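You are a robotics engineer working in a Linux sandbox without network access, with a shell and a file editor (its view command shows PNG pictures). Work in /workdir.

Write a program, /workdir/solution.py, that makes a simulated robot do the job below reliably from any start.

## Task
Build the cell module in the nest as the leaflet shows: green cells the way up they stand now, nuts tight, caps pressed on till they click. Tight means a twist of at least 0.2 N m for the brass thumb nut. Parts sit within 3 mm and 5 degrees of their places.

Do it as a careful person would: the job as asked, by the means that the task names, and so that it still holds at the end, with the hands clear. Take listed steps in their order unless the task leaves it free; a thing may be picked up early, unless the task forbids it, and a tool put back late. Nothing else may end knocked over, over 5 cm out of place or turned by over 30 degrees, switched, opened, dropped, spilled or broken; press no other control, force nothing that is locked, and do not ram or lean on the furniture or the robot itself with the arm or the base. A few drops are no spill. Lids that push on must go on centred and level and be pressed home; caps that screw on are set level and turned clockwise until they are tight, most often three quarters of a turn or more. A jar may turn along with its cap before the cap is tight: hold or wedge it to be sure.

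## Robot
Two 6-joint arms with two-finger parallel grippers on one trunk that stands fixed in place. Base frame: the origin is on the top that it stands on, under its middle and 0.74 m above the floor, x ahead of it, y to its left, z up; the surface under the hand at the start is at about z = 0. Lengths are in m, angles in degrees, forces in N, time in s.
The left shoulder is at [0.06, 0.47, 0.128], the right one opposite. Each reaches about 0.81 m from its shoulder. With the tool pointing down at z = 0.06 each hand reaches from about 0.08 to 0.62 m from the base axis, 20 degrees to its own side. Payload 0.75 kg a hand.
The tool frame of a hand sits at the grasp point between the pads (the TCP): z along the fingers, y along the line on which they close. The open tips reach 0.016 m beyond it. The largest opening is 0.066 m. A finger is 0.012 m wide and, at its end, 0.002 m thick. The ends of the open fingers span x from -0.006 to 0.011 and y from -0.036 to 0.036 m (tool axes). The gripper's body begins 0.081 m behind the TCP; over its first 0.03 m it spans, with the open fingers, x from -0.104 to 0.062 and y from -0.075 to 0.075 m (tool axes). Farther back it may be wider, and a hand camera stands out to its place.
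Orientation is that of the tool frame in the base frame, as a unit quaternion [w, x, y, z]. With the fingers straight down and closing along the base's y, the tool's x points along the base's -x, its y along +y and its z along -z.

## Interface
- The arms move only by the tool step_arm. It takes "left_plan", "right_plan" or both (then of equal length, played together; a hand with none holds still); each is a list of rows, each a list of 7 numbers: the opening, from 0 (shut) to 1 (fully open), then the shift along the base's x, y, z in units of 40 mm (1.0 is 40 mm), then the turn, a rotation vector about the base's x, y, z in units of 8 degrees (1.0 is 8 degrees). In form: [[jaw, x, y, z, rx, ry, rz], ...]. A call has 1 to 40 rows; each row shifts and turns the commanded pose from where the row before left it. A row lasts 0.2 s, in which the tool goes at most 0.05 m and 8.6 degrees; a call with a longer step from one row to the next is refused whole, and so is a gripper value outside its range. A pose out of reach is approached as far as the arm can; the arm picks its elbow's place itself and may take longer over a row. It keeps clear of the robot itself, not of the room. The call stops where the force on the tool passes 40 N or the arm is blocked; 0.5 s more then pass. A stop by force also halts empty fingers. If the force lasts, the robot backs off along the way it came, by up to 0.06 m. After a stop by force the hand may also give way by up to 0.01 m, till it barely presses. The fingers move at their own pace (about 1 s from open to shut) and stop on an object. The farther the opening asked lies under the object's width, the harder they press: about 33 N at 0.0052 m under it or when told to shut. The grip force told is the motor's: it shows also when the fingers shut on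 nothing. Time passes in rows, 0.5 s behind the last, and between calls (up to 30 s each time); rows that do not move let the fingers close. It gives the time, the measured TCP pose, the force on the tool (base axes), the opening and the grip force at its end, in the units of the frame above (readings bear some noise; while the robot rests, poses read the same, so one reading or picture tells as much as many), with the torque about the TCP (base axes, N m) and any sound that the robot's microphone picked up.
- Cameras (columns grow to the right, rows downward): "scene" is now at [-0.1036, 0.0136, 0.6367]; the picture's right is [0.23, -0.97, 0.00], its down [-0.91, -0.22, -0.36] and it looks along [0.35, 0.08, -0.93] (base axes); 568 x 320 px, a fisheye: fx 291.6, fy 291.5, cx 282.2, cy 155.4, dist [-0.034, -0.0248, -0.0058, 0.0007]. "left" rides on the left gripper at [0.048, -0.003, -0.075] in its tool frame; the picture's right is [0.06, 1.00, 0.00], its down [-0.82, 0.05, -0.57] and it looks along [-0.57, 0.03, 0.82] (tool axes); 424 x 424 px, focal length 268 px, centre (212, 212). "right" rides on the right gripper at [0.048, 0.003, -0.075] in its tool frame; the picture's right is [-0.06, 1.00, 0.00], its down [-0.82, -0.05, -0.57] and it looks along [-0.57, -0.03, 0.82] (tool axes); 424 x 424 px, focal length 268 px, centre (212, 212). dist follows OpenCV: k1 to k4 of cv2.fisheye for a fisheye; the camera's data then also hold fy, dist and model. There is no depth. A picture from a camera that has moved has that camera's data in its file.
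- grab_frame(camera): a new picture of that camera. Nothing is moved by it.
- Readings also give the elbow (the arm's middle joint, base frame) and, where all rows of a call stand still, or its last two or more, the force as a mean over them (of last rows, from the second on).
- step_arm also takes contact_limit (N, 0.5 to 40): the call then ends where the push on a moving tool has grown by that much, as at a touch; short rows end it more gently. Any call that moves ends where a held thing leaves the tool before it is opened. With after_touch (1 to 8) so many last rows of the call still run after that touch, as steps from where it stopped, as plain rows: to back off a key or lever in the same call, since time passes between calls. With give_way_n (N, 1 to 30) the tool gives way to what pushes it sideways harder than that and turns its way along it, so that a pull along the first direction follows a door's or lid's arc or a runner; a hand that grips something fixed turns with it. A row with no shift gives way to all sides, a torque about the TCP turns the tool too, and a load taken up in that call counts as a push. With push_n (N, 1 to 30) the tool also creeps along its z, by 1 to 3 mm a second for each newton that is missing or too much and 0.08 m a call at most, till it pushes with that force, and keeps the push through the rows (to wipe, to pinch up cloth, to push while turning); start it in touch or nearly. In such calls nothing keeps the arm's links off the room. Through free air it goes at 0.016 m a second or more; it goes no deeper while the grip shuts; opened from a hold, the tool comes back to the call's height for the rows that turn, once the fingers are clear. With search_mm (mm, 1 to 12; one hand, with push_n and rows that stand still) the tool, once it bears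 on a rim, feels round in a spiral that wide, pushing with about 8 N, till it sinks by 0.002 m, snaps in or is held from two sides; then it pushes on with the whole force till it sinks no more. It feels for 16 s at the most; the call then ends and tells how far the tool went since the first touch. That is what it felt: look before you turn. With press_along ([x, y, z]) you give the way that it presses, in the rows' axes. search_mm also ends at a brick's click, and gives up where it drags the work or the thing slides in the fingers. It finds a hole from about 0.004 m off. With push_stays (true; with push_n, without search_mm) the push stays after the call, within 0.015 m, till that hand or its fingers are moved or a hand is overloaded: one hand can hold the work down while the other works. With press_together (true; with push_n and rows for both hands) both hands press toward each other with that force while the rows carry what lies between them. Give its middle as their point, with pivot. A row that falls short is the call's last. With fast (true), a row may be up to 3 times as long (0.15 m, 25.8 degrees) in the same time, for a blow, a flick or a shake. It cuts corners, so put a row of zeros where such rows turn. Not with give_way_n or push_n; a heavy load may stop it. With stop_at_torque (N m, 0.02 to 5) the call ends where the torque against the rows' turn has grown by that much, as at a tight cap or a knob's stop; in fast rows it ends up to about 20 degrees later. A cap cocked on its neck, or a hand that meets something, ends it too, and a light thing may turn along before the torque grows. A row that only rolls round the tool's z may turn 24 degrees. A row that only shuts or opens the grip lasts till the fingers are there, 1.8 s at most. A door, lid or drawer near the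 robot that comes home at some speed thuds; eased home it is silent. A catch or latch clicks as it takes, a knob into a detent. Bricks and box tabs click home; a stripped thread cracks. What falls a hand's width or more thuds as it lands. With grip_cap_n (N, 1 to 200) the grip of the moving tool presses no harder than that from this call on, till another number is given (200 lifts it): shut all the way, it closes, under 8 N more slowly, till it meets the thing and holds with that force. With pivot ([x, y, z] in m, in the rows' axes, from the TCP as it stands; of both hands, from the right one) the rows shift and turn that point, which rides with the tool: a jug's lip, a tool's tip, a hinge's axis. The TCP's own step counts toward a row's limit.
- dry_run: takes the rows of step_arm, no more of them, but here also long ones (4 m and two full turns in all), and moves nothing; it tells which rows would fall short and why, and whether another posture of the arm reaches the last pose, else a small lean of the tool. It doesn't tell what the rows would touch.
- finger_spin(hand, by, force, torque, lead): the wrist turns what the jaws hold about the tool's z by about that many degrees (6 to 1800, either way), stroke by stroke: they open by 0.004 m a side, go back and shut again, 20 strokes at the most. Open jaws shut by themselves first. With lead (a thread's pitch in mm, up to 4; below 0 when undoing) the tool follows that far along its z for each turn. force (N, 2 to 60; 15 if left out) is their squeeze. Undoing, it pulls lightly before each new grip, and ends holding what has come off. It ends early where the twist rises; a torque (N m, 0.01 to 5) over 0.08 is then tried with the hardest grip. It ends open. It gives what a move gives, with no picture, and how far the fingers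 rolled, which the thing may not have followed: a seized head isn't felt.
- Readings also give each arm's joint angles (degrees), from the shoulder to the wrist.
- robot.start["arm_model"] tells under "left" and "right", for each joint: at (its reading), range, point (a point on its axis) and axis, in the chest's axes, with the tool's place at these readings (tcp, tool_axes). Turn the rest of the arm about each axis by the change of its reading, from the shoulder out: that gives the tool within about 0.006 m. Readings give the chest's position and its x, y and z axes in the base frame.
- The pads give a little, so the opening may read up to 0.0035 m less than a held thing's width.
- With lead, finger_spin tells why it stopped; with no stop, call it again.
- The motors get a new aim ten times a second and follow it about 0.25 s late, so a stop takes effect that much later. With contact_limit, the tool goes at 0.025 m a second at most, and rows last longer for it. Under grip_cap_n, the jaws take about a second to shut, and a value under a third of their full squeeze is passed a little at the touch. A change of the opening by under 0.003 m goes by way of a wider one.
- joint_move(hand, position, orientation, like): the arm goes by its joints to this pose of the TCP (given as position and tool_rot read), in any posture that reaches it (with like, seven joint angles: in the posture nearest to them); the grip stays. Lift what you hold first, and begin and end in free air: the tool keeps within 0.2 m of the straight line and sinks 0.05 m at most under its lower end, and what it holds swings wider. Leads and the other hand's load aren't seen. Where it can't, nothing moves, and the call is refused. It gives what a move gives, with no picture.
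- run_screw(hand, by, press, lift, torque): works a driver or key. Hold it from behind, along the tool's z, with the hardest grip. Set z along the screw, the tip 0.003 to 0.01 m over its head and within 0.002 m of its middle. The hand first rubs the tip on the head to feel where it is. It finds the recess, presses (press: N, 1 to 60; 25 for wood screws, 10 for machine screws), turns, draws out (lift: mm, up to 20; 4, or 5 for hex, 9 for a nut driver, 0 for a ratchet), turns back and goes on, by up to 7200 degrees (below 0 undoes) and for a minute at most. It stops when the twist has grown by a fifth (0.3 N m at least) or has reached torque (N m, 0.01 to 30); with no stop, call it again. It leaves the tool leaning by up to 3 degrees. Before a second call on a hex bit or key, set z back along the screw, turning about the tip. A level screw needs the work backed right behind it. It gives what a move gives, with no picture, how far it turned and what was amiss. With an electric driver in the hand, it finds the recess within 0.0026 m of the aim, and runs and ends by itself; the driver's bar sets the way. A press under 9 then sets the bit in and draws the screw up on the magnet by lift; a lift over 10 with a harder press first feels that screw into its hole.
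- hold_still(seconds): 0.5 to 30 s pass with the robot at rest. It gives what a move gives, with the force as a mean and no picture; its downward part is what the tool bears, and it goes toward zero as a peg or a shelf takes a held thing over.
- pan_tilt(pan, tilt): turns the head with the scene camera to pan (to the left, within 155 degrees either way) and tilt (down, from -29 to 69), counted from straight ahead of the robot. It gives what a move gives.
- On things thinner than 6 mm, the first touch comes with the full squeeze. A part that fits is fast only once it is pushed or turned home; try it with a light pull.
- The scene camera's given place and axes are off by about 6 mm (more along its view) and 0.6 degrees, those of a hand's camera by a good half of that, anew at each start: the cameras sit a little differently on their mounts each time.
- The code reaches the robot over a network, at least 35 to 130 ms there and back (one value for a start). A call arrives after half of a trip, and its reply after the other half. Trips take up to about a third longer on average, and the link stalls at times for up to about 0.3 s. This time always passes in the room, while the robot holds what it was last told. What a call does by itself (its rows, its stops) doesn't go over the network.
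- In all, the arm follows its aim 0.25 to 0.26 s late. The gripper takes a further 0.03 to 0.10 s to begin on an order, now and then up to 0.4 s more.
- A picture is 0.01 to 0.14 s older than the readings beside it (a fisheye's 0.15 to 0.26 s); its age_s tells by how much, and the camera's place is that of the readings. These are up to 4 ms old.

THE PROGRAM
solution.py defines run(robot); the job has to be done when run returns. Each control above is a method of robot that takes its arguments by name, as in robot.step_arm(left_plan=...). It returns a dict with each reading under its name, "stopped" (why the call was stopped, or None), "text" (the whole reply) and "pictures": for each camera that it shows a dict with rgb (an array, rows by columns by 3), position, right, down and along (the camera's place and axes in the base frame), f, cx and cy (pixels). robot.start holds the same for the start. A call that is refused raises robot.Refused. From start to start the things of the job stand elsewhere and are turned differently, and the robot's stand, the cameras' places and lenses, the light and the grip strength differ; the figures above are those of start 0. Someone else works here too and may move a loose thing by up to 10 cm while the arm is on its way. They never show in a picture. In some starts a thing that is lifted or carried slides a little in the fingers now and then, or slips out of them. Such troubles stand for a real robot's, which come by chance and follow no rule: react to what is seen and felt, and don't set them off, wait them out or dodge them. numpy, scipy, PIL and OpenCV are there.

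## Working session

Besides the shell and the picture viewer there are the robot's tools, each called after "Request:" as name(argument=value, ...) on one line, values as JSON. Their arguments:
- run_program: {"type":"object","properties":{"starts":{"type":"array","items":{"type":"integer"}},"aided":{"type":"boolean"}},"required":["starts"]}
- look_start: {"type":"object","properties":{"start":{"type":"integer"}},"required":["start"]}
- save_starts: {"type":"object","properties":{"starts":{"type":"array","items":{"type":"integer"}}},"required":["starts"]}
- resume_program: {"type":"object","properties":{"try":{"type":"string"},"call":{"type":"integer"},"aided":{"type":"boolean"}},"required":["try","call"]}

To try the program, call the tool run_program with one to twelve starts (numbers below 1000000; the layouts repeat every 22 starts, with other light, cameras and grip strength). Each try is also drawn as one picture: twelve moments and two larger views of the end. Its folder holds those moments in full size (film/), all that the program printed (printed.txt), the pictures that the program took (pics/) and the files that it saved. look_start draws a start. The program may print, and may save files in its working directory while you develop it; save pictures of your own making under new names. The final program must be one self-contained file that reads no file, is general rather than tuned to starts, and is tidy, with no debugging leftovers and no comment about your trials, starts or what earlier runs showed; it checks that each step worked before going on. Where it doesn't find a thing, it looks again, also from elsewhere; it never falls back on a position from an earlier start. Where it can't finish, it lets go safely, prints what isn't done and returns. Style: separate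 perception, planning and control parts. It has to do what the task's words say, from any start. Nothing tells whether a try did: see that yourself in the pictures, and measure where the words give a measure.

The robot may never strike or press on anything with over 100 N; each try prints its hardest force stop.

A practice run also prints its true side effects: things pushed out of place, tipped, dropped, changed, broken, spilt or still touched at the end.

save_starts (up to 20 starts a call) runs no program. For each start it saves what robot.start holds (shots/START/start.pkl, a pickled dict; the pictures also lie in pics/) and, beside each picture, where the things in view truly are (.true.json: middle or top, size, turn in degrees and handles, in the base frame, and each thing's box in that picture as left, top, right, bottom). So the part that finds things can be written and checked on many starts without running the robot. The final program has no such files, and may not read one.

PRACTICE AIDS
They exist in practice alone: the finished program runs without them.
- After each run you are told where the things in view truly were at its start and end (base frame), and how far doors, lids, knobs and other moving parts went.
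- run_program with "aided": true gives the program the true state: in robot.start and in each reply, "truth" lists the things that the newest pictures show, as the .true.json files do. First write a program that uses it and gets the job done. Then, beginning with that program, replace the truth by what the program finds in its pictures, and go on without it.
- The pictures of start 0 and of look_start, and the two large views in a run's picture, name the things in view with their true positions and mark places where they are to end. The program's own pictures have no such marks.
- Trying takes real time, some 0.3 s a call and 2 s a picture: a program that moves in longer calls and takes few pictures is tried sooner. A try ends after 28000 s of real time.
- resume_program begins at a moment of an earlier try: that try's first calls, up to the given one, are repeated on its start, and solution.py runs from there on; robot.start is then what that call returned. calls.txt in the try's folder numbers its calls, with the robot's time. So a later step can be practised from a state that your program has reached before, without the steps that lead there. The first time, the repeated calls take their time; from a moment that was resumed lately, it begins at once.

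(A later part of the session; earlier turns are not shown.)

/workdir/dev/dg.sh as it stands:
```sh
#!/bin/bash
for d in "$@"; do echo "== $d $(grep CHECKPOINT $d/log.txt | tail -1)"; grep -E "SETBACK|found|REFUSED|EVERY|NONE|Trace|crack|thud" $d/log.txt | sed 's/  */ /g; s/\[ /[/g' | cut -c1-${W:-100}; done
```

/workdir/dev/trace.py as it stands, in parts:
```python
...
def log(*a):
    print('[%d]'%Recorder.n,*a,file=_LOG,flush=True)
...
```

Request:
run_program(starts=[85,4,13,14,17])

```text
start 85: the program ran to its end; ended at 1253 s after 785 calls; force stops 0; side effects: none; picture: runs/034_start85/film.png
truly, at the start (base frame, m): black cell carrier middle [0.093, -0.277, 0.042], turned -47.0 degrees; green battery cell middle [0.227, 0.257, 0.033], turned 166.0 degrees; green battery cell middle [0.081, 0.107, 0.033], turned 101.0 degrees; green battery cell middle [0.374, -0.042, 0.033], turned -103.0 degrees; green battery cell middle [0.33, 0.042, 0.033], turned 45.0 degrees; green battery cell middle [0.117, 0.045, 0.033], turned 125.0 degrees; green battery cell middle [0.168, 0.281, 0.033], turned 84.0 degrees; green battery cell middle [0.063, 0.205, 0.033], turned -155.0 degrees; green battery cell middle [0.266, 0.338, 0.033], turned 88.0 degrees; green battery cell middle [0.011, 0.1, 0.033], turned -24.0 degrees; green battery cell middle [0.431, 0.161, 0.033], turned 53.0 degrees; green battery cell middle [0.319, 0.179, 0.033], turned 68.0 degrees; green battery cell middle [0.116, 0.309, 0.033], turned 61.0 degrees; black top plate middle [0.338, -0.424, 0.009], turned 88.0 degrees; aluminium busbar middle [0.339, -0.384, 0.021], turned 152.0 degrees; copper busbar middle [0.267, -0.117, 0.02], turned -173.0 degrees
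truly, at the end (base frame, m): black cell carrier middle [0.175, -0.1, 0.054], turned -90.0 degrees; green battery cell middle [0.162, -0.083, 0.049], turned 132.0 degrees; green battery cell middle [0.187, -0.117, 0.049], turned 97.0 degrees; green battery cell middle [0.188, -0.072, 0.049], turned -74.0 degrees; green battery cell middle [0.187, -0.094, 0.049], turned 78.0 degrees; green battery cell middle [0.188, -0.051, 0.049], turned 110.0 degrees; green battery cell middle [0.187, -0.161, 0.049], turned 58.0 degrees; green battery cell middle [0.163, -0.039, 0.049], turned 131.0 degrees; green battery cell middle [0.162, -0.105, 0.049], turned 24.0 degrees; green battery cell middle [0.162, -0.149, 0.049], turned -167.0 degrees; green battery cell middle [0.187, -0.139, 0.049], turned -30.0 degrees; green battery cell middle [0.162, -0.127, 0.049], turned -42.0 degrees; green battery cell middle [0.163, -0.061, 0.049], turned 41.0 degrees; black top plate middle [0.175, -0.1, 0.08], turned 90.0 degrees; aluminium busbar middle [0.175, -0.148, 0.092], turned -90.0 degrees; copper busbar middle [0.176, -0.05, 0.092], turned 89.0 degrees
The module is built.

start 4: the program ran to its end; ended at 1290 s after 766 calls; force stops 0; side effects: none; picture: runs/034_start4/film.png
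truly, at the start (base frame, m): black cell carrier middle [0.206, -0.23, 0.042], turned 1.0 degrees; green battery cell middle [0.34, 0.413, 0.033], turned 32.0 degrees; green battery cell middle [0.453, 0.209, 0.033], turned 100.0 degrees; green battery cell middle [0.448, 0.289, 0.009], turned -91.0 degrees; green battery cell middle [0.389, 0.405, 0.033], turned 24.0 degrees; green battery cell middle [0.12, 0.196, 0.033], turned -83.0 degrees; green battery cell middle [0.483, 0.132, 0.033], turned 11.0 degrees; green battery cell middle [0.194, 0.258, 0.033], turned 134.0 degrees; green battery cell middle [0.381, 0.111, 0.015], turned 1.0 degrees; green battery cell middle [0.514, 0.307, 0.033], turned -51.0 degrees; green battery cell middle [0.22, 0.436, 0.033], turned 116.0 degrees; green battery cell middle [0.156, -0.049, 0.033], turned -162.0 degrees; green battery cell middle [0.499, 0.222, 0.033], turned -75.0 degrees; black top plate middle [0.439, -0.289, 0.009], turned -77.0 degrees; aluminium busbar middle [0.373, -0.063, 0.017], turned -88.0 degrees; copper busbar middle [0.227, 0.139, 0.02], turned 78.0 degrees
truly, at the end (base frame, m): black cell carrier middle [0.274, -0.001, 0.054], turned 90.0 degrees; green battery cell middle [0.262, -0.006, 0.049], turned -30.0 degrees; green battery cell middle [0.286, 0.027, 0.049], turned 70.0 degrees; green battery cell middle [0.263, -0.028, 0.049], turned 156.0 degrees; green battery cell middle [0.262, 0.016, 0.049], turned -31.0 degrees; green battery cell middle [0.287, 0.049, 0.049], turned -69.0 degrees; green battery cell middle [0.287, -0.039, 0.049], turned -1.0 degrees; green battery cell middle [0.262, 0.06, 0.049], turned 26.0 degrees; green battery cell middle [0.262, -0.05, 0.049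], turned -20.0 degrees; green battery cell middle [0.286, 0.005, 0.049], turned -88.0 degrees; green battery cell middle [0.262, 0.038, 0.049], turned 105.0 degrees; green battery cell middle [0.287, -0.017, 0.049], turned -149.0 degrees; green battery cell middle [0.287, -0.061, 0.049], turned -120.0 degrees; black top plate middle [0.275, -0.001, 0.08], turned -90.0 degrees; aluminium busbar middle [0.275, -0.049, 0.092], turned -90.0 degrees; copper busbar middle [0.275, 0.049, 0.092], turned 90.0 degrees
The module is built.

start 13: the program ran to its end; ended at 1022 s after 691 calls; force stops 0; side effects: none; picture: runs/034_start13/film.png
truly, at the start (base frame, m): black cell carrier middle [0.172, -0.195, 0.042], turned -89.0 degrees; green battery cell middle [0.459, 0.411, 0.033], turned 164.0 degrees; green battery cell middle [0.488, 0.259, 0.033], turned 57.0 degrees; green battery cell middle [0.283, 0.488, 0.033], turned -171.0 degrees; green battery cell middle [0.099, 0.26, 0.033], turned -138.0 degrees; green battery cell middle [0.214, 0.261, 0.033], turned -20.0 degrees; green battery cell middle [0.137, 0.335, 0.033], turned -7.0 degrees; green battery cell middle [0.205, 0.038, 0.033], turned -51.0 degrees; green battery cell middle [0.207, 0.18, 0.033], turned 46.0 degrees; green battery cell middle [0.328, 0.519, 0.033], turned 15.0 degrees; green battery cell middle [0.423, 0.426, 0.033], turned -91.0 degrees; green battery cell middle [0.419, 0.279, 0.033], turned 80.0 degrees; green battery cell middle [0.225, 0.444, 0.033], turned -177.0 degrees; black top plate middle [0.454, -0.264, 0.009], turned 60.0 degrees; aluminium busbar middle [0.271, 0.068, 0.023], turned -80.0 degrees; copper busbar middle [0.465,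 0.167, 0.014], turned -108.0 degrees
truly, at the end (base frame, m): black cell carrier middle [0.276, 0.099, 0.054], turned 90.0 degrees; green battery cell middle [0.263, 0.116, 0.049], turned 106.0 degrees; green battery cell middle [0.264, 0.072, 0.049], turned 23.0 degrees; green battery cell middle [0.288, 0.083, 0.049], turned 128.0 degrees; green battery cell middle [0.288, 0.149, 0.049], turned -117.0 degrees; green battery cell middle [0.263, 0.138, 0.049], turned -7.0 degrees; green battery cell middle [0.287, 0.127, 0.049], turned -34.0 degrees; green battery cell middle [0.288, 0.061, 0.049], turned 28.0 degrees; green battery cell middle [0.288, 0.105, 0.049], turned -61.0 degrees; green battery cell middle [0.263, 0.16, 0.049], turned -48.0 degrees; green battery cell middle [0.263, 0.05, 0.049], turned 64.0 degrees; green battery cell middle [0.263, 0.094, 0.049], turned 137.0 degrees; black top plate middle [0.275, 0.099, 0.08], turned 90.0 degrees; aluminium busbar middle [0.275, 0.05, 0.092], turned -91.0 degrees; copper busbar middle [0.275, 0.149, 0.092], turned 90.0 degrees; brass thumb nut middle [0.275, 0.015, 0.092], turned -71.0 degrees
The module is built.

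start 14: the program ran to its end; ended at 2060 s after 1502 calls; force stops 0; side effects: cm cap plus is still touched; picture: runs/034_start14/film.png
truly, at the start (base frame, m): black cell carrier middle [0.218, -0.272, 0.042], turned 0.0 degrees; green battery cell middle [0.528, 0.127, 0.033], turned -135.0 degrees; green battery cell middle [0.498, 0.21, 0.033], turned 102.0 degrees; green battery cell middle [0.106, 0.248, 0.033], turned -152.0 degrees; green battery cell middle [0.198, 0.24, 0.033], turned -129.0 degrees; green battery cell middle [0.092, 0.293, 0.033], turned -140.0 degrees; green battery cell middle [0.454, 0.216, 0.033], turned 18.0 degrees; green battery cell middle [0.166, 0.047, 0.033], turned 101.0 degrees; green battery cell middle [0.45, 0.284, 0.033], turned -80.0 degrees; green battery cell middle [0.214, 0.299, 0.033], turned -108.0 degrees; green battery cell middle [0.2, 0.128, 0.033], turned 45.0 degrees; green battery cell middle [0.389, 0.357, 0.033], turned 21.0 degrees; green battery cell middle [0.484, -0.015, 0.033], turned 7.0 degrees; black top plate middle [0.367, -0.263, 0.009], turned -86.0 degrees; aluminium busbar middle [0.441, -0.204, 0.011], turned 93.0 degrees; copper busbar middle [0.425, 0.074, 0.02], turned -17.0 degrees
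truly, at the end (base frame, m): black cell carrier middle [0.276, -0.001, 0.054], turned 90.0 degrees; green battery cell middle [0.288, -0.061, 0.049], turned 58.0 degrees; green battery cell middle [0.288, 0.005, 0.049], turned -123.0 degrees; green battery cell middle [0.263, 0.037, 0.049], turned -99.0 degrees; green battery cell middle [0.263, 0.06, 0.049], turned 131.0 degrees; green battery cell middle [0.264, 0.015, 0.049], turned 3.0 degrees; green battery cell middle [0.288, 0.049, 0.049], turned 126.0 degrees; green battery cell middle [0.288, -0.017, 0.049], turned -107.0 degrees; green battery cell middle [0.264, -0.006, 0.049], turned -107.0 degrees; green battery cell middle [0.288, -0.04, 0.049], turned 56.0 degrees; green battery cell middle [0.289, 0.027, 0.049], turned -13.0 degrees; green battery cell middle [0.263, -0.05, 0.049], turned 32.0 degrees; black top plate middle [0.276, -0.001, 0.08], turned -90.0 degrees; aluminium busbar middle [0.276, -0.05, 0.092], turned -90.0 degrees; copper busbar middle [0.276, 0.048, 0.092], turned 90.0 degrees; brass thumb nut middle [0.276, 0.083, 0.092], turned -56.0 degrees
cut short at 19

start 17: the program ran to its end; ended at 1456 s after 798 calls; force stops 0; side effects: none; picture: runs/034_start17/film.png
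truly, at the start (base frame, m): black cell carrier middle [0.078, -0.149, 0.042], turned -141.0 degrees; green battery cell middle [0.438, 0.403, 0.033], turned 74.0 degrees; green battery cell middle [0.279, 0.512, 0.033], turned -32.0 degrees; green battery cell middle [0.105, 0.253, 0.009], turned 3.0 degrees; green battery cell middle [0.458, 0.357, 0.033], turned -94.0 degrees; green battery cell middle [0.15, 0.328, 0.033], turned -116.0 degrees; green battery cell middle [0.422, 0.301, 0.033], turned 135.0 degrees; green battery cell middle [0.396, 0.405, 0.033], turned -48.0 degrees; green battery cell middle [0.163, 0.167, 0.033], turned 9.0 degrees; green battery cell middle [0.181, 0.489, 0.033], turned 131.0 degrees; green battery cell middle [0.45, 0.154, 0.033], turned -77.0 degrees; green battery cell middle [0.091, 0.321, 0.033], turned -113.0 degrees; green battery cell middle [0.152, 0.282, 0.033], turned 148.0 degrees; black top plate middle [0.246, -0.296, 0.009], turned 109.0 degrees; aluminium busbar middle [0.299, 0.107, 0.008], turned 90.0 degrees; copper busbar middle [0.381, 0.131, 0.025], turned -90.0 degrees
truly, at the end (base frame, m): black cell carrier middle [0.226, 0.101, 0.054], turned 90.0 degrees; green battery cell middle [0.214, 0.162, 0.049], turned -77.0 degrees; green battery cell middle [0.213, 0.117, 0.049], turned -118.0 degrees; green battery cell middle [0.214, 0.095, 0.049], turned -138.0 degrees; green battery cell middle [0.238, 0.084, 0.049], turned -136.0 degrees; green battery cell middle [0.238, 0.04, 0.049], turned 82.0 degrees; green battery cell middle [0.214, 0.139, 0.049], turned -102.0 degrees; green battery cell middle [0.238, 0.106, 0.049], turned 20.0 degrees; green battery cell middle [0.238, 0.15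, 0.049], turned 94.0 degrees; green battery cell middle [0.238, 0.128, 0.049], turned -99.0 degrees; green battery cell middle [0.238, 0.062, 0.049], turned 132.0 degrees; black top plate middle [0.226, 0.101, 0.08], turned 90.0 degrees; aluminium busbar middle [0.226, 0.052, 0.092], turned -90.0 degrees; copper busbar middle [0.226, 0.149, 0.092], turned 89.0 degrees; brass thumb nut middle [0.226, 0.017, 0.092], turned 165.0 degrees; red terminal cap middle [0.226, 0.065, 0.099], turned -150.0 degrees
The module is built.
```

```bash
cd /workdir && bash dev/dg.sh runs/034* | uniq -f1 -c | cut -c1-170 | head -90
```

```text
      1 == runs/034_start13 [691] CHECKPOINT end cpu 179
      1 [400] SETBACK the copper bar does not sit in its seat
      1 [409] found copper bar 0.79 [273.1 147. 85.3] [-4. 2.8 91.9] tilt 4
      1 == runs/034_start14 [1502] CHECKPOINT end cpu 284
      1 [85] found red cap 0.76 [183.9 46.1 6. ] [-4.4 38.7 1.8] tilt 39
      1 [85] found copper bar 0.83 [426.8 68.7 9. ] [-22.5 4.3 -17.5] tilt 23
      1 [115] SETBACK the cell slipped out of the fingers
      1 [126] found cell 0.85 [94.1 294.7 -0. ] [-0. 0. 0.] tilt 0
     16 [723] SETBACK the red cap does not go into its seat
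      1 == runs/034_start17 [798] CHECKPOINT end cpu 303
      1 [85] found cell 0.82 [104.5 284.7 8.9] [67.1 70.7 -67.1] tilt 90
      1 [85] found nut 0.67 [286.1 224. 3.2] [0.5 33.1 -1.8] tilt 33
      1 [85] found aluminium bar 0.78 [292.1 108.2 11.4] [82.6 83.5 59.6] tilt 109
      1 [89] SETBACK the arm fell short
      1 [108] SETBACK the aluminium bar is not where it was
      1 [117] found aluminium bar 0.80 [291.6 108.4 11.4] [82.6 83.6 59.7] tilt 109
      1 [120] SETBACK the aluminium bar is not where it was
      1 [129] found aluminium bar 0.82 [291.8 108.1 11.4] [82.6 83.6 59.7] tilt 109
      1 [131] SETBACK the aluminium bar is not where it was
      1 [141] found aluminium bar 0.68 [291.8 107.9 11.4] [82.5 83.6 59.7] tilt 109
      1 [144] SETBACK the aluminium bar is not where it was
      1 [154] found aluminium bar 0.80 [291.7 108.4 11.4] [82.5 83.6 59.7] tilt 109
      1 [179] found aluminium bar 0.84 [243.4 -99.3 -1.2] [-0.8 -0.1 -6.6] tilt 1
      1 == runs/034_start4 [766] CHECKPOINT end cpu 202
      1 [85] found cell 0.79 [377.5 141.5 14.9] [67.8 70.2 -67.8] tilt 90
      1 [85] found cell 0.70 [406.4 288.2 8.9] [0.5 90. -0.5] tilt 90
      1 [85] found black cap 0.86 [473.9 48.6 8.7] [122.4 10. -122.4] tilt 90
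      1 [677] SETBACK the black cap is not where it was
      1 [686] found black cap 0.69 [496.3 -31.5 8.7] [-49.6 79.7 49.6] tilt 90
      1 [729] SETBACK the black cap does not sit in its seat
      1 [738] found black cap 0.74 [273.6 33.9 89.7] [0.5 -0.1 -29.7] tilt 1
      1 == runs/034_start85 [785] CHECKPOINT end cpu 250
      1 [326] SETBACK the cell slipped out of the fingers
      1 [337] found cell 0.78 [312.2 183. -0. ] [-0. 0. -0.] tilt 0
      1 [347] SETBACK the cell slipped out of the fingers
      1 [358] found cell 0.87 [3.3 105.1 8.9] [-21.6 88.1 21.6] tilt 90
      1 [618] SETBACK the nut does not sit in its seat
      1 [627] found nut 0.56 [171. -179.9 91.7] [-14.5 11.3 74.8] tilt 17
```

```bash
cd /workdir/runs/034_start14 && awk -F'[][]' '$2>=665 && $2<=770' log.txt | cut -c1-185 | head -90
```

```text
[665]     shut 16.2 [-1.5  4.1  3.1]
[666]   set_down [ 168.5 -160.     0. ] [  0.   0. -45.]
[668]   sight 0.42 moved [ 3.78  0.06  5.22 -0.06 -5.14  0.15] slack [ 0.03 -0.56  0.35] off [-0.09 -0.78 39.99 -3.51 -3.57  0.23]
[669]     bring [ 0.91  1.79 12.44  0.37  0.16  0.13] [-0.4 16.6  1.8]
[670]     bring [0.5  1.13 3.98 0.25 0.01 0.43] [ 0.1 -1.4  4. ]
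[671]     bring [ 0.41 -0.04  2.77 -0.06 -0.48  0.09] [-1.4  1.1  7.7]
[672]     bring [ 0.44 -0.65  2.5   0.1  -0.59 -0.6 ] [-1.2  1.8 11.2]
[676]   confirm red cap True 0.33 [ 2.01 -0.37  0.   -0.   -0.   -0.  ]
[676] CHECKPOINT 19 red cap t=0 cpu 176
[676] PLAN red cap right cost 0.02 final [ 170.5 -160.4    0. ] [-0.  0. 75.] lean 0 0 grip [ 2.5  0.  21. ] [  0. 180.   0.] open 32 32
[679]   confirm red cap True 0.21 [ 0.76 -0.35 -0.    0.    0.   -0.  ]
[684]     shut 15.9 [-0.2  1.6  6.5]
[687]   sight 0.71 moved [-0.23 -0.16 -0.36  0.08  0.23 -0.01] slack [ 1.04 -0.8  -0.03] off [-0.12 -1.54 55.28 -0.2   0.12  0.28]
[688]     bring [-0.14 -0.73 24.89 -0.18  0.24  0.08] [0.5 1.  4.1]
[689]   sight 0.69 moved [-0.21  0.06  0.01  0.02 -0.55  0.  ] slack [ 0.74 -0.52  0.03] off [-0.1  -0.52 24.95 -0.04 -0.31  0.1 ]
[690]     bring [ 0.52  0.76 19.28  0.01 -0.36  0.1 ] [0.7 0.4 4.7]
[691]     bring [-0.41  0.93 16.89  0.29  0.32 -0.02] [-1.1 -2.2  2.7]
[692]     bring [ 0.62  0.07 16.14  0.03  0.08  0.  ] [ 0.2 -0.7  3.6]
[693]   >> step_arm stopped in row 7 (right hand): the force on the tool changed by as much as 
[693]     bring [ 1.11  1.23 12.93  1.02 -0.38 -0.19] [-3.7 -8.9 -2.3]
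[694]     bring [ 2.21  3.78 12.37  2.13 -0.92  0.18] [ 0.   2.1 12.8]
[695]   sight 0.70 moved [ 0.09  0.01 -0.1   0.03  0.03  0.  ] slack [ 0.64 -0.42 -0.08] off [ 2.16  3.85 12.41  2.08 -0.97  0.21]
[698]     bring [ 0.51 -0.17 26.24  0.26 -0.23 -0.09] [ -5.4 -11.6  -2.1]
[699]   sight 0.68 moved [-0.03 -0.03  0.05  0.01 -0.08 -0.  ] slack [ 0.9  -0.69  0.13] off [ 0.61 -0.39 26.33  0.36 -0.18 -0.15]
[700]     bring [ 0.09 -0.58 19.12 -0.37  0.3   0.06] [-1.4 -2.9  3. ]
[701]   >> step_arm stopped in row 7 (right hand): the force on the tool changed by as much as 
[701]     bring [-0.39 -1.48 12.88 -0.36  0.09  0.14] [-4.4 -9.1 -3.4]
[702]   >> step_arm stopped in row 5 (right hand): the force on the tool changed by as much as 
[702]     bring [-0.41  0.65 12.5   0.34  0.    0.01] [1.9 2.6 3.3]
[703]   sight 0.68 moved [ 0.19 -0.04 -0.17  0.09  0.67 -0.  ] slack [ 0.5  -0.52  0.17] off [-0.75  0.49 12.75 -0.18  0.45  0.02]
[706]     bring [ 0.65 -0.39 24.64 -0.34  0.02 -0.13] [ 7.6 14.3  1.6]
[707]   sight 0.70 moved [-0.18 -0.    0.16  0.04 -0.44 -0.  ] slack [ 0.84 -0.68 -0.09] off [ 1.07 -0.42 24.21 -0.12 -0.35 -0.11]
[708]     bring [ 0.27 -0.31 18.21 -0.11 -0.09  0.17] [-0.9 -3.9  0.5]
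[709]   >> step_arm stopped in row 6 (right hand): the force on the tool changed by as much as 
[709]     bring [-1.25 -0.12 13.77  0.15  0.15  0.14] [ -4.8 -11.8  -3. ]
[710]   >> step_arm stopped in row 6 (right hand): the force on the tool changed by as much as 
[710]     bring [-0.04 -0.34 12.94  0.08 -0.12  0.15] [-3.9 -9.1 -3.3]
[711]   sight 0.67 moved [ 0.17  0.01 -0.04  0.02  0.56  0.  ] slack [ 0.54 -0.44 -0.01] off [-0.38 -0.19 13.1  -0.23  0.3   0.18]
[714]     bring [ 0.13  0.82 26.99  0.11  0.16  0.11] [ 6.  11.5  1.6]
[715]   sight 0.69 moved [-0.23  0.05  0.11 -0.03 -0.68 -0.  ] slack [ 0.84 -0.71 -0.18] off [ 0.52  0.76 26.68  0.5  -0.38  0.11]
[716]     bring [-0.8   0.57 19.27  0.33  0.02  0.08] [0.1 0.9 4.1]
[717]     bring [ 0.07  0.04 17.31 -0.02 -0.13 -0.12] [-1.4 -3.5  2.5]
[718]   >> step_arm stopped in row 6 (right hand): the force on the tool changed by as much as 
[718]     bring [-0.26 -0.45 14.76 -0.09 -0.01 -0.03] [ -5.2 -11.2  -2.4]
[719]   >> step_arm stopped in row 6 (right hand): the force on the tool changed by as much as 
[719]     bring [-0.58 -0.39 12.87 -0.11  0.15  0.21] [-6.1 -9.8 -2.2]
[720]   >> step_arm stopped in row 5 (right hand): the force on the tool changed by as much as 
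[720]     bring [ 0.02 -1.68 12.76 -0.4  -0.04  0.24] [ -5.1 -10.5  -3.5]
[721]   sight 0.67 moved [-0.09 -0.09 -0.22  0.1  -0.32  0.  ] slack [ 0.44 -0.57  0.11] off [-0.28 -1.57 13.26 -0.34 -0.35  0.26]
[723] SETBACK the red cap does not go into its seat
[723] CHECKPOINT 19 red cap t=1125 cpu 181
[723]   set_down [ 102.  -177.5    0. ] [ 0.  0. 75.]
[725]   sight 0.71 moved [ 0.12 -0.    0.14  0.02  0.26  0.  ] slack [0.   0.01 0.03] off [-1.11  0.6  46.18  0.13  0.11 -0.06]
[726]     bring [-0.14  0.2  15.04  0.16  0.08 -0.11] [-0.4  1.1  4.7]
[727]     bring [ 1.34  0.67  5.03  0.28 -0.42  0.19] [0.6 1.6 5.4]
[728]     bring [-0.49  1.66  0.23  0.37  0.03  0.23] [-1.1  0.9  9.6]
[731]   confirm red cap True 0.59 [ 0.54  1.35  0.   -0.    0.    0.  ]
[731] PLAN red cap right cost 0.02 final [ 102.5 -176.2    0. ] [-0.  0. 75.] lean 0 0 grip [ 2.5  0.  21. ] [  0. 180.   0.] open 32 32
[733]   confirm red cap True 0.58 [ 0.24 -0.02 -0.   -0.    0.    0.  ]
[738]     shut 16.0 [ 0.7 -2.   2.2]
[741]   sight 0.63 moved [-0.18 -0.17 -0.04  0.06 -0.6  -0.01] slack [-0.23 -0.02  1.32] off [-0.96 -0.25 59.24  0.68  0.14 -0.05]
[742]     bring [ 0.75  0.12 26.55  0.26 -0.11 -0.16] [-0.3  1.3  3.9]
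[743]   sight 0.66 moved [ 0.11 -0.06 -0.17 -0.04 -0.05 -0.  ] slack [-0.12  0.06  1.54] off [ 1.02  0.06 26.94  0.3  -0.06 -0.24]
[744]     bring [ 0.38 -1.23 15.99 -0.52  0.13  0.06] [ -4.8 -11.   -2.4]
[745]     bring [-0.43  0.79 14.41 -0.13 -0.07  0.14] [ 7.1 17.1  0.8]
[746]     bring [-1.33  0.63 15.46  0.03  0.15  0.1 ] [ 6.9 14.7 -0.3]
[747]   >> step_arm stopped in row 4 (right hand): the force on the tool changed by as much as 
[747]     bring [-0.78 -0.84 15.83  0.19 -0.17 -0.12] [ -5.4 -12.6  -2.9]
[748]   >> step_arm stopped in row 6 (right hand): the force on the tool changed by as much as 
[748]     bring [-0.77  0.58 16.1   0.21 -0.06  0.1 ] [ -5.3 -10.3  -1.9]
[749]   sight 0.66 moved [ 0.    0.04 -0.17 -0.1  -0.23 -0.  ] slack [-0.18  0.07  1.65] off [-0.95  0.54 16.35  0.41  0.07  0.16]
[752]     bring [ 0.42 -0.54 26.   -0.12 -0.08 -0.1 ] [2.  6.8 4.2]
[753]   sight 0.62 moved [ 0.11 -0.03 -0.1  -0.04  0.07 -0.  ] slack [-0.16  0.04  1.28] off [ 0.54 -0.49 25.84 -0.08 -0.08 -0.12]
[754]     bring [ 0.14 -0.48 20.1  -0.16  0.04  0.21] [0.5 0.6 4.4]
[755]   >> step_arm stopped in row 8 (right hand): the force on the tool changed by as much as 
[755]     bring [ 0.88  0.96 14.22  1.12 -0.56  0.16] [-3.3 -6.  -0.8]
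[756]   >> step_arm stopped in row 6 (right hand): the force on the tool changed by as much as 
[756]     bring [ 0.97  0.42 15.11  1.67 -0.97  0.18] [ -4.4 -11.1  -2.6]
[757]   sight 0.58 moved [-0.05  0.04 -0.16 -0.03 -0.31  0.  ] slack [-0.28  0.07  1.59] off [ 0.87  0.39 15.54  1.93 -0.96  0.17]
[760]     bring [ 0.47  0.54 26.45  0.3  -0.04 -0.1 ] [-3.7 -8.6 -0.9]
[761]   sight 0.61 moved [ 0.11 -0.02  0.02 -0.06  0.19 -0.  ] slack [-0.06  0.01  1.28] off [ 0.68  0.3  26.08  0.06  0.02 -0.07]
[762]     bring [ 1.19 -0.02 19.51  0.05 -0.15 -0.07] [ 1.1 -0.1  4.1]
[763]     bring [ 0.93 -0.18 17.09 -0.08 -0.02 -0.17] [0.4 1.2 4.3]
[764]     bring [ 0.02 -0.26 15.75 -0.11  0.07 -0.02] [ 5.2 11.3  3. ]
[765]   >> step_arm stopped in row 5 (right hand): the force on the tool changed by as much as 
[765]     bring [-1.36 -0.76 14.96  0.23  0.04  0.13] [ -4.7 -10.1  -2.7]
[766]   >> step_arm stopped in row 6 (right hand): the force on the tool changed by as much as 
[766]     bring [-0.35 -0.75 14.5   0.03 -0.09  0.08] [-3.1 -6.7 -2. ]
[767]   sight 0.66 moved [ 0.02  0.06 -0.03 -0.14  0.01 -0.  ] slack [-0.51  0.02  1.66] off [-0.91 -0.79 14.89 -0.    0.09  0.06]
[770]     bring [ 0.    0.65 26.32  0.06 -0.02  0.1 ] [-0.2  1.8  4.3]
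```

```bash
cd /workdir/runs/034_start14 && grep -n "red cap" log.txt | head -22 | cut -c1-220; cd /workdir; python - <<'E'
import cv2,numpy as np,glob
d='/workdir/runs/034_start14/'
fs=[f for f in sorted(glob.glob(d+'o06[4-9]*.jpg')) if int(f.split('/o')[-1][:4])>=640]
print([f.split('/')[-1] for f in fs])
ims=[]
for f in fs[-10:]:
    im=cv2.imread(f); c=im[150:620,190:660]; c=cv2.resize(c,(300,300),interpolation=cv2.INTER_AREA); cv2.putText(c,f.split('/')[-1],(5,20),0,.6,(0,255,255),2); ims.append(c)
cv2.imwrite('/workdir/tmp/m.png',np.vstack([np.hstack(ims[:5]),np.hstack(ims[5:])]))
E
```

```text
1:[85]   found red cap 0.76 [183.9  46.1   6. ] [-4.4 38.7  1.8] tilt 39
354:[655] CHECKPOINT 19 red cap t=0 cpu 173
355:[658]   confirm red cap True 0.31 [ 0.43 -0.18  0.03  0.01 -0.46  0.13]
356:[658]   ENDS red cap [0.   0.17] [0. 1.]   [184.5  46.3   5.9] [-4.  39.6  1.2]
357:[658] PLAN red cap left cost 6.55 via [ 168.5 -160.     0. ] [  0.   0. -45.] [184.5  46.3   5.9] [-2.2 39.8  6.2] lean 5 45 grip [-5.3  0.  19.8] [  0. 135.   0.] open 32 32
358:[660]   confirm red cap True 0.26 [-0.29  0.28  0.19 -0.03  0.4  -0.05]
366:[676]   confirm red cap True 0.33 [ 2.01 -0.37  0.   -0.   -0.   -0.  ]
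367:[676] CHECKPOINT 19 red cap t=0 cpu 176
368:[676] PLAN red cap right cost 0.02 final [ 170.5 -160.4    0. ] [-0.  0. 75.] lean 0 0 grip [ 2.5  0.  21. ] [  0. 180.   0.] open 32 32
369:[679]   confirm red cap True 0.21 [ 0.76 -0.35 -0.    0.    0.   -0.  ]
408:[723] SETBACK the red cap does not go into its seat
409:[723] CHECKPOINT 19 red cap t=1125 cpu 181
415:[731]   confirm red cap True 0.59 [ 0.54  1.35  0.   -0.    0.    0.  ]
416:[731] PLAN red cap right cost 0.02 final [ 102.5 -176.2    0. ] [-0.  0. 75.] lean 0 0 grip [ 2.5  0.  21. ] [  0. 180.   0.] open 32 32
417:[733]   confirm red cap True 0.58 [ 0.24 -0.02 -0.   -0.    0.    0.  ]
456:[777] SETBACK the red cap does not go into its seat
457:[777] CHECKPOINT 19 red cap t=1186 cpu 187
463:[785]   confirm red cap True 0.62 [ 0.06  1.08  0.   -0.    0.    0.  ]
464:[785] PLAN red cap right cost 0.02 final [  98.6 -102.9    0. ] [-0.  0. 90.] lean 0 0 grip [ 2.5  0.  21. ] [  0. 180.   0.] open 32 32
465:[787]   confirm red cap True 0.59 [-0.34  0.33 -0.    0.   -0.    0.  ]
500:[830] SETBACK the red cap does not go into its seat
501:[830] CHECKPOINT 19 red cap t=1244 cpu 193
['o0646_sight.jpg', 'o0648_sight.jpg', 'o0652_sight.jpg', 'o0655_over.jpg', 'o0658_confirm.jpg', 'o0660_confirm.jpg', 'o0668_sight.jpg', 'o0676_confirm.jpg', 'o0679_confirm.jpg', 'o0687_sight.jpg', 'o0689_sight.jpg', 'o0695_sight.jpg', 'o0699_sight.jpg']
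```

View /workdir/tmp/m.png

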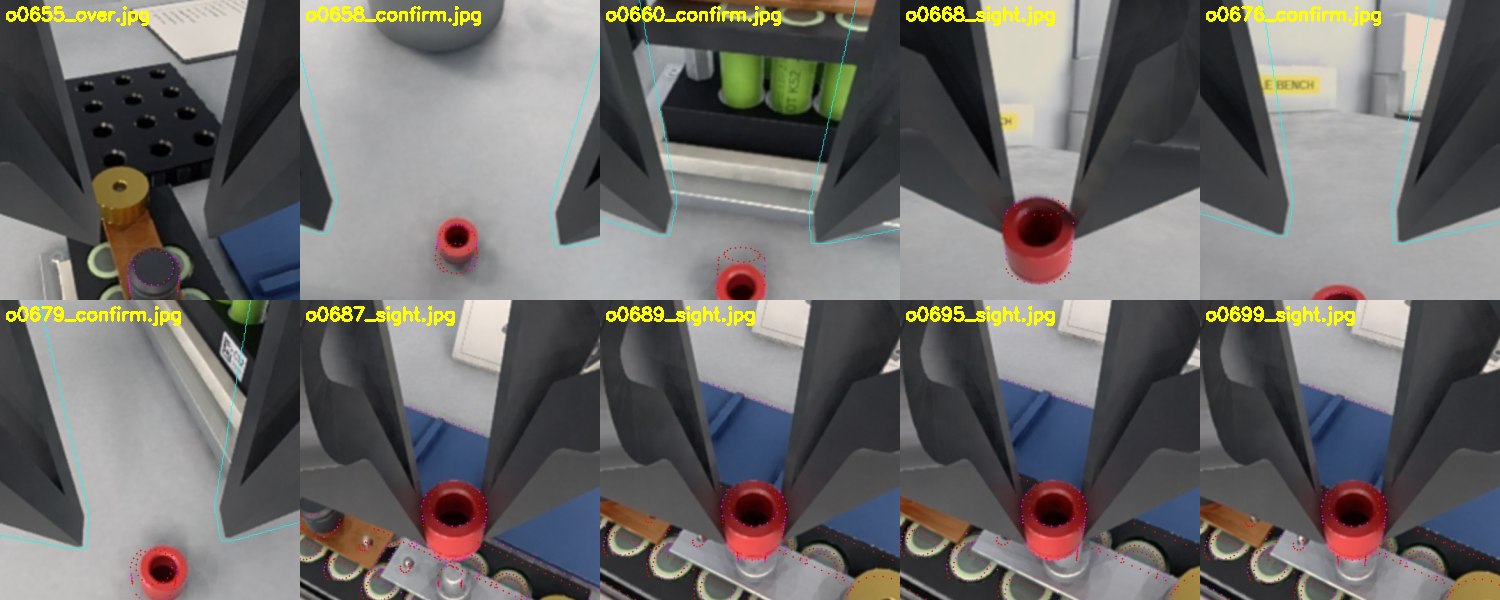

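```bash
cd /workdir && python - <<'E'
import glob,re,numpy as np,collections
S=collections.defaultdict(list); E=collections.defaultdict(list)
for f in sorted(glob.glob('runs/02[5-9]_*/log.txt')+glob.glob('runs/03[2-4]_*/log.txt')):
    if '033_start63' in f or '025_start19' in f: continue
    for l in open(f):
        if m:=re.match(r'\[(\d+)\]   confirm (.*) (True|False) (\S+)',l):
            if not('034_start14' in f and int(m[1])>735): S[m[2]].append((float(m[4]),f[5:8]+f[14:-8],int(m[1])))
        if m:=re.match(r'\[(\d+)\]   ENDS (.*?) \[(.*?)\] \[(.*?)\] (turned)?',l):
            a,w=np.array(m[3].split(),float),np.array(m[4].split(),float)
            if w.max()>0: E[m[2]].append(round(float(a[w.argmax()]),2))
for k,v in S.items():
    a=np.array([x[0] for x in v]); print(k,len(a),np.percentile(a,[5,10,25,50,90]).round(2),[x for x in sorted(v) if x[0]>0.12][:9])
for k,v in E.items(): print(k,sorted(v))
E
```

```text
carrier 46 [0.47 0.51 0.6  0.66 0.7 ] [(0.43, '02962', 87), (0.47, '02949', 87), (0.47, '03249', 87), (0.48, '03371', 87), (0.49, '03417', 181), (0.53, '03414', 87), (0.54, '02858', 87), (0.54, '03413', 104), (0.55, '02761', 113)]
cell 672 [0.67 0.72 0.76 0.79 0.85] [(0.21, '02639', 333), (0.47, '02962', 114), (0.48, '03417', 106), (0.49, '02962', 139), (0.49, '03249', 325), (0.5, '03334', 229), (0.53, '02962', 172), (0.56, '02526', 443), (0.57, '02962', 136)]
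plate 48 [0.65 0.66 0.71 0.74 0.9 ] [(0.54, '03413', 359), (0.61, '03334', 345), (0.65, '02639', 430), (0.65, '02720', 337), (0.65, '02949', 417), (0.67, '02949', 453), (0.68, '02641', 377), (0.68, '03231', 341), (0.69, '02526', 514)]
copper bar 49 [0.18 0.5  0.76 0.83 0.9 ] [(0.28, '02751', 413), (0.37, '02751', 415), (0.53, '02751', 399), (0.61, '02721', 366), (0.63, '02516', 371), (0.68, '0257', 400), (0.68, '03338', 377), (0.74, '03230', 355), (0.76, '02535', 399)]
aluminium bar 89 [0.23 0.34 0.41 0.63 0.85] [(0.16, '03417', 131), (0.22, '03417', 108), (0.25, '03417', 144), (0.31, '03249', 413), (0.32, '03230', 383), (0.33, '02720', 388), (0.34, '03371', 356), (0.35, '02629', 366), (0.35, '02949', 392)]
nut 89 [0.55 0.58 0.61 0.67 0.73] [(0.43, '02641', 435), (0.53, '02858', 458), (0.55, '02516', 421), (0.55, '02641', 102), (0.56, '02824', 451), (0.56, '03485', 601), (0.57, '02857', 557), (0.58, '03249', 585), (0.58, '03414', 560)]
black cap 93 [0.03 0.3  0.54 0.63 0.8 ] [(0.14, '02637', 567), (0.27, '02828', 691), (0.3, '02637', 581), (0.3, '02641', 676), (0.34, '02629', 1020), (0.34, '02629', 1386), (0.34, '02641', 688), (0.36, '02637', 625), (0.39, '02632', 695)]
red cap 70 [0.32 0.52 0.64 0.72 0.83] [(0.21, '03414', 679), (0.26, '03414', 660), (0.31, '03414', 658), (0.33, '03414', 676), (0.44, '02641', 690), (0.47, '02641', 692), (0.53, '02632', 709), (0.54, '02632', 711), (0.56, '03417', 778)]
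cell [-1.42, -1.29, -1.26, -1.11, -1.04, -0.97, -0.9, -0.78, -0.53, -0.21, -0.2, -0.12, 0.0, 0.03, 0.03, 0.08, 0.08, 0.14, 0.15, 0.17, 0.2, 0.2, 0.21, 0.21, 0.23, 0.24, 0.25, 0.25, 0.26, 0.27, 0.3, 0.33, 0.33, 0.34, 0.35, 0.35, 0.43, 0.53, 0.55, 0.59, 0.61, 0.62, 0.63]
black cap [-0.2, -0.18, -0.18, -0.16, -0.16, -0.15, -0.15, -0.15, -0.14, -0.14, -0.14, -0.13, -0.13, -0.12, -0.12, -0.12, -0.11, -0.1, -0.1, -0.09, -0.09, -0.09, -0.08, -0.08, -0.08, -0.07, -0.05, 0.0, 0.01, 0.02, 0.04, 0.06, 0.07, 0.18, 0.18, 0.25, 0.33, 0.81, 0.84, 1.47]
red cap [-0.06, -0.06, -0.05, -0.03, -0.03, -0.03, -0.03, -0.03, -0.03, -0.03, -0.03, -0.03, -0.03, -0.03, -0.03, -0.03, -0.03, -0.03, -0.03, -0.02, -0.02, -0.02, -0.02, -0.02, -0.02, -0.01, -0.01, -0.01, -0.01, 0.17, 1.06]
nut [0.01, 0.01, 0.01, 0.01, 0.01, 0.01, 0.01, 0.01, 0.01, 0.02, 0.02]
```

```bash
cd /workdir/runs/034_start17 && awk -F'[][]' '$2>=85 && $2<=180' log.txt | grep -v "bring\|CHECKPOINT\|found" | cut -c1-230 | head -40; cd /workdir; python - <<'E'
import cv2,numpy as np,glob
d='/workdir/runs/034_start17/'
fs=[f for f in sorted(glob.glob(d+'o01[0-7]*.jpg'))][:6]
ims=[]
for f in fs:
    im=cv2.imread(f); c=im[100:700,124:724]; c=cv2.resize(c,(400,400),interpolation=cv2.INTER_AREA); cv2.putText(c,f.split('/')[-1],(5,20),0,.6,(0,255,255),2); ims.append(c)
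cv2.imwrite('/workdir/tmp/m.png',np.vstack([np.hstack(ims[:3]),np.hstack(ims[3:])]))
E
```

```text
[85] PLAN cell left cost 7.95 via [ 56.5 190.    0. ] [  0.   0. -90.] [179.9 488.9  -0. ] [-0.  0. 15.] lean 15 15 grip [ 5.  0. 68.] [   0. -165.    0.] open 32 32
[87]   confirm cell True 0.64 [ 0.83  0.6   0.    0.   -0.   -0.  ]
[89]   >> step_arm ('', ["left hand out of reach, approached as far as the arm can: row 2 (row 2: the arm would meet the robot's body; short by 0.007 m and 0.0 degrees)"])
[89] SETBACK the arm fell short
[89] PLAN cell left cost 9.38 via [ 56.5 190.    0. ] [  0.   0. -75.] [180.8 489.5   0. ] [ 0.  0. -0.] lean 38 38 grip [ 8.1  0.  65.4] [   0.  -142.5    0. ] open 32 32
[92]   confirm cell True 0.81 [-0.87 -0.16  0.    0.   -0.   -0.  ]
[97]     shut 16.9 [-0.6  0.4  3.3]
[98]   set_down [ 56.5 190.    0. ] [  0.   0. -75.]
[100]   sight 0.88 moved [ 0.99  0.06  1.15 -0.1   1.3  -0.17] slack [-0.    0.05  0.01] off [-0.38 -0.33 46.27  0.85  0.03 -0.01]
[106]   confirm cell True 0.48 [ 0.94 -3.41  0.    0.    0.    0.  ]
[106] PLAN aluminium bar left cost 19.76 via [242.8 -96.2   8.7] [ 49.2 -20.4 -41.8] [291.9 108.4  11.7] [82.7 84.1 59.2] lean 19 38 grip [10.5 19.   1.5] [   0.   127.3 -127.3] open 17 17
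[108]   confirm aluminium bar False 0.22 [ 0.12 -0.36  0.51 -0.13 -0.49  0.26]
[108] SETBACK the aluminium bar is not where it was
[108]   FORGET aluminium bar [292.1 108.   12.3] [82.1 84.  59.5]
[117] PLAN aluminium bar right cost 21.83 via [ 403.  -186.8    8.7] [52.  0.  0.] [291.6 108.4  11.4] [82.6 83.6 59.7] lean 44 53 grip [ 2.2 17.8  1.5] [ -37.9  104.1 -104.1] open 17 17
[120]   confirm aluminium bar False 0.00 [ 0.89 -2.22  0.32 -0.44  1.03  0.17]
[120] SETBACK the aluminium bar is not where it was
[120]   FORGET aluminium bar [292.5 106.2  11.7] [82.9 84.6 58.8]
[129] PLAN aluminium bar left cost 22.24 via [242.8 -96.2   8.7] [ 49.2 -20.4 -41.8] [291.8 108.1  11.4] [82.6 83.6 59.7] lean 19 38 grip [10.5 19.   1.5] [   0.   127.3 -127.3] open 17 17
[131]   confirm aluminium bar False 0.16 [ 0.5   0.22  0.49 -0.13 -0.22  0.07]
[131] SETBACK the aluminium bar is not where it was
[131]   FORGET aluminium bar [292.3 108.3  11.9] [82.3 83.5 59.7]
[141] PLAN aluminium bar right cost 22.49 via [242.8 -97.8   8.7] [  25.   -60.3 -123.6] [291.8 107.9  11.4] [82.5 83.6 59.7] lean 27 42 grip [-36.5  17.4   1.5] [89.  15.7 15.7] open 17 17
[144]   confirm aluminium bar False 0.25 [ 0.1   1.13  0.59 -0.29 -0.63 -0.02]
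[144] SETBACK the aluminium bar is not where it was
[144]   FORGET aluminium bar [291.8 109.   12. ] [81.9 83.3 59.8]
[154] PLAN aluminium bar left cost 22.85 via [242.  -95.8   8.7] [52.  0.  0.] [291.7 108.4  11.4] [82.5 83.6 59.7] lean 27 42 grip [31.8 19.1  1.5] [ 89.  -15.7 -15.7] open 17 17
[156]   confirm aluminium bar True 0.85 [ 0.22  0.03  0.4   0.28 -0.33 -0.22]
[161]     shut 2.0 [ 1.8 -2.7  5.6]
[162]   set_down [242.  -95.8   8.7] [52.  0.  0.]
[164]   sight 0.96 moved [ 0.23 -0.    0.4   0.01  0.46  0.25] slack [0. 0. 0.] off [ 0.1  -0.94 44.54  0.13 -0.92 -0.33]
[169]   FORGET aluminium bar [242.  -95.8   8.7] [52.  0.  0.]
[179] PLAN carrier right cost 1.10 final [  83.4 -149.    -0. ] [-0.   0.  39.5] lean 20 20 grip [ 5.4  0.  30.6] [   0. -160.    0.] open 66 66
```

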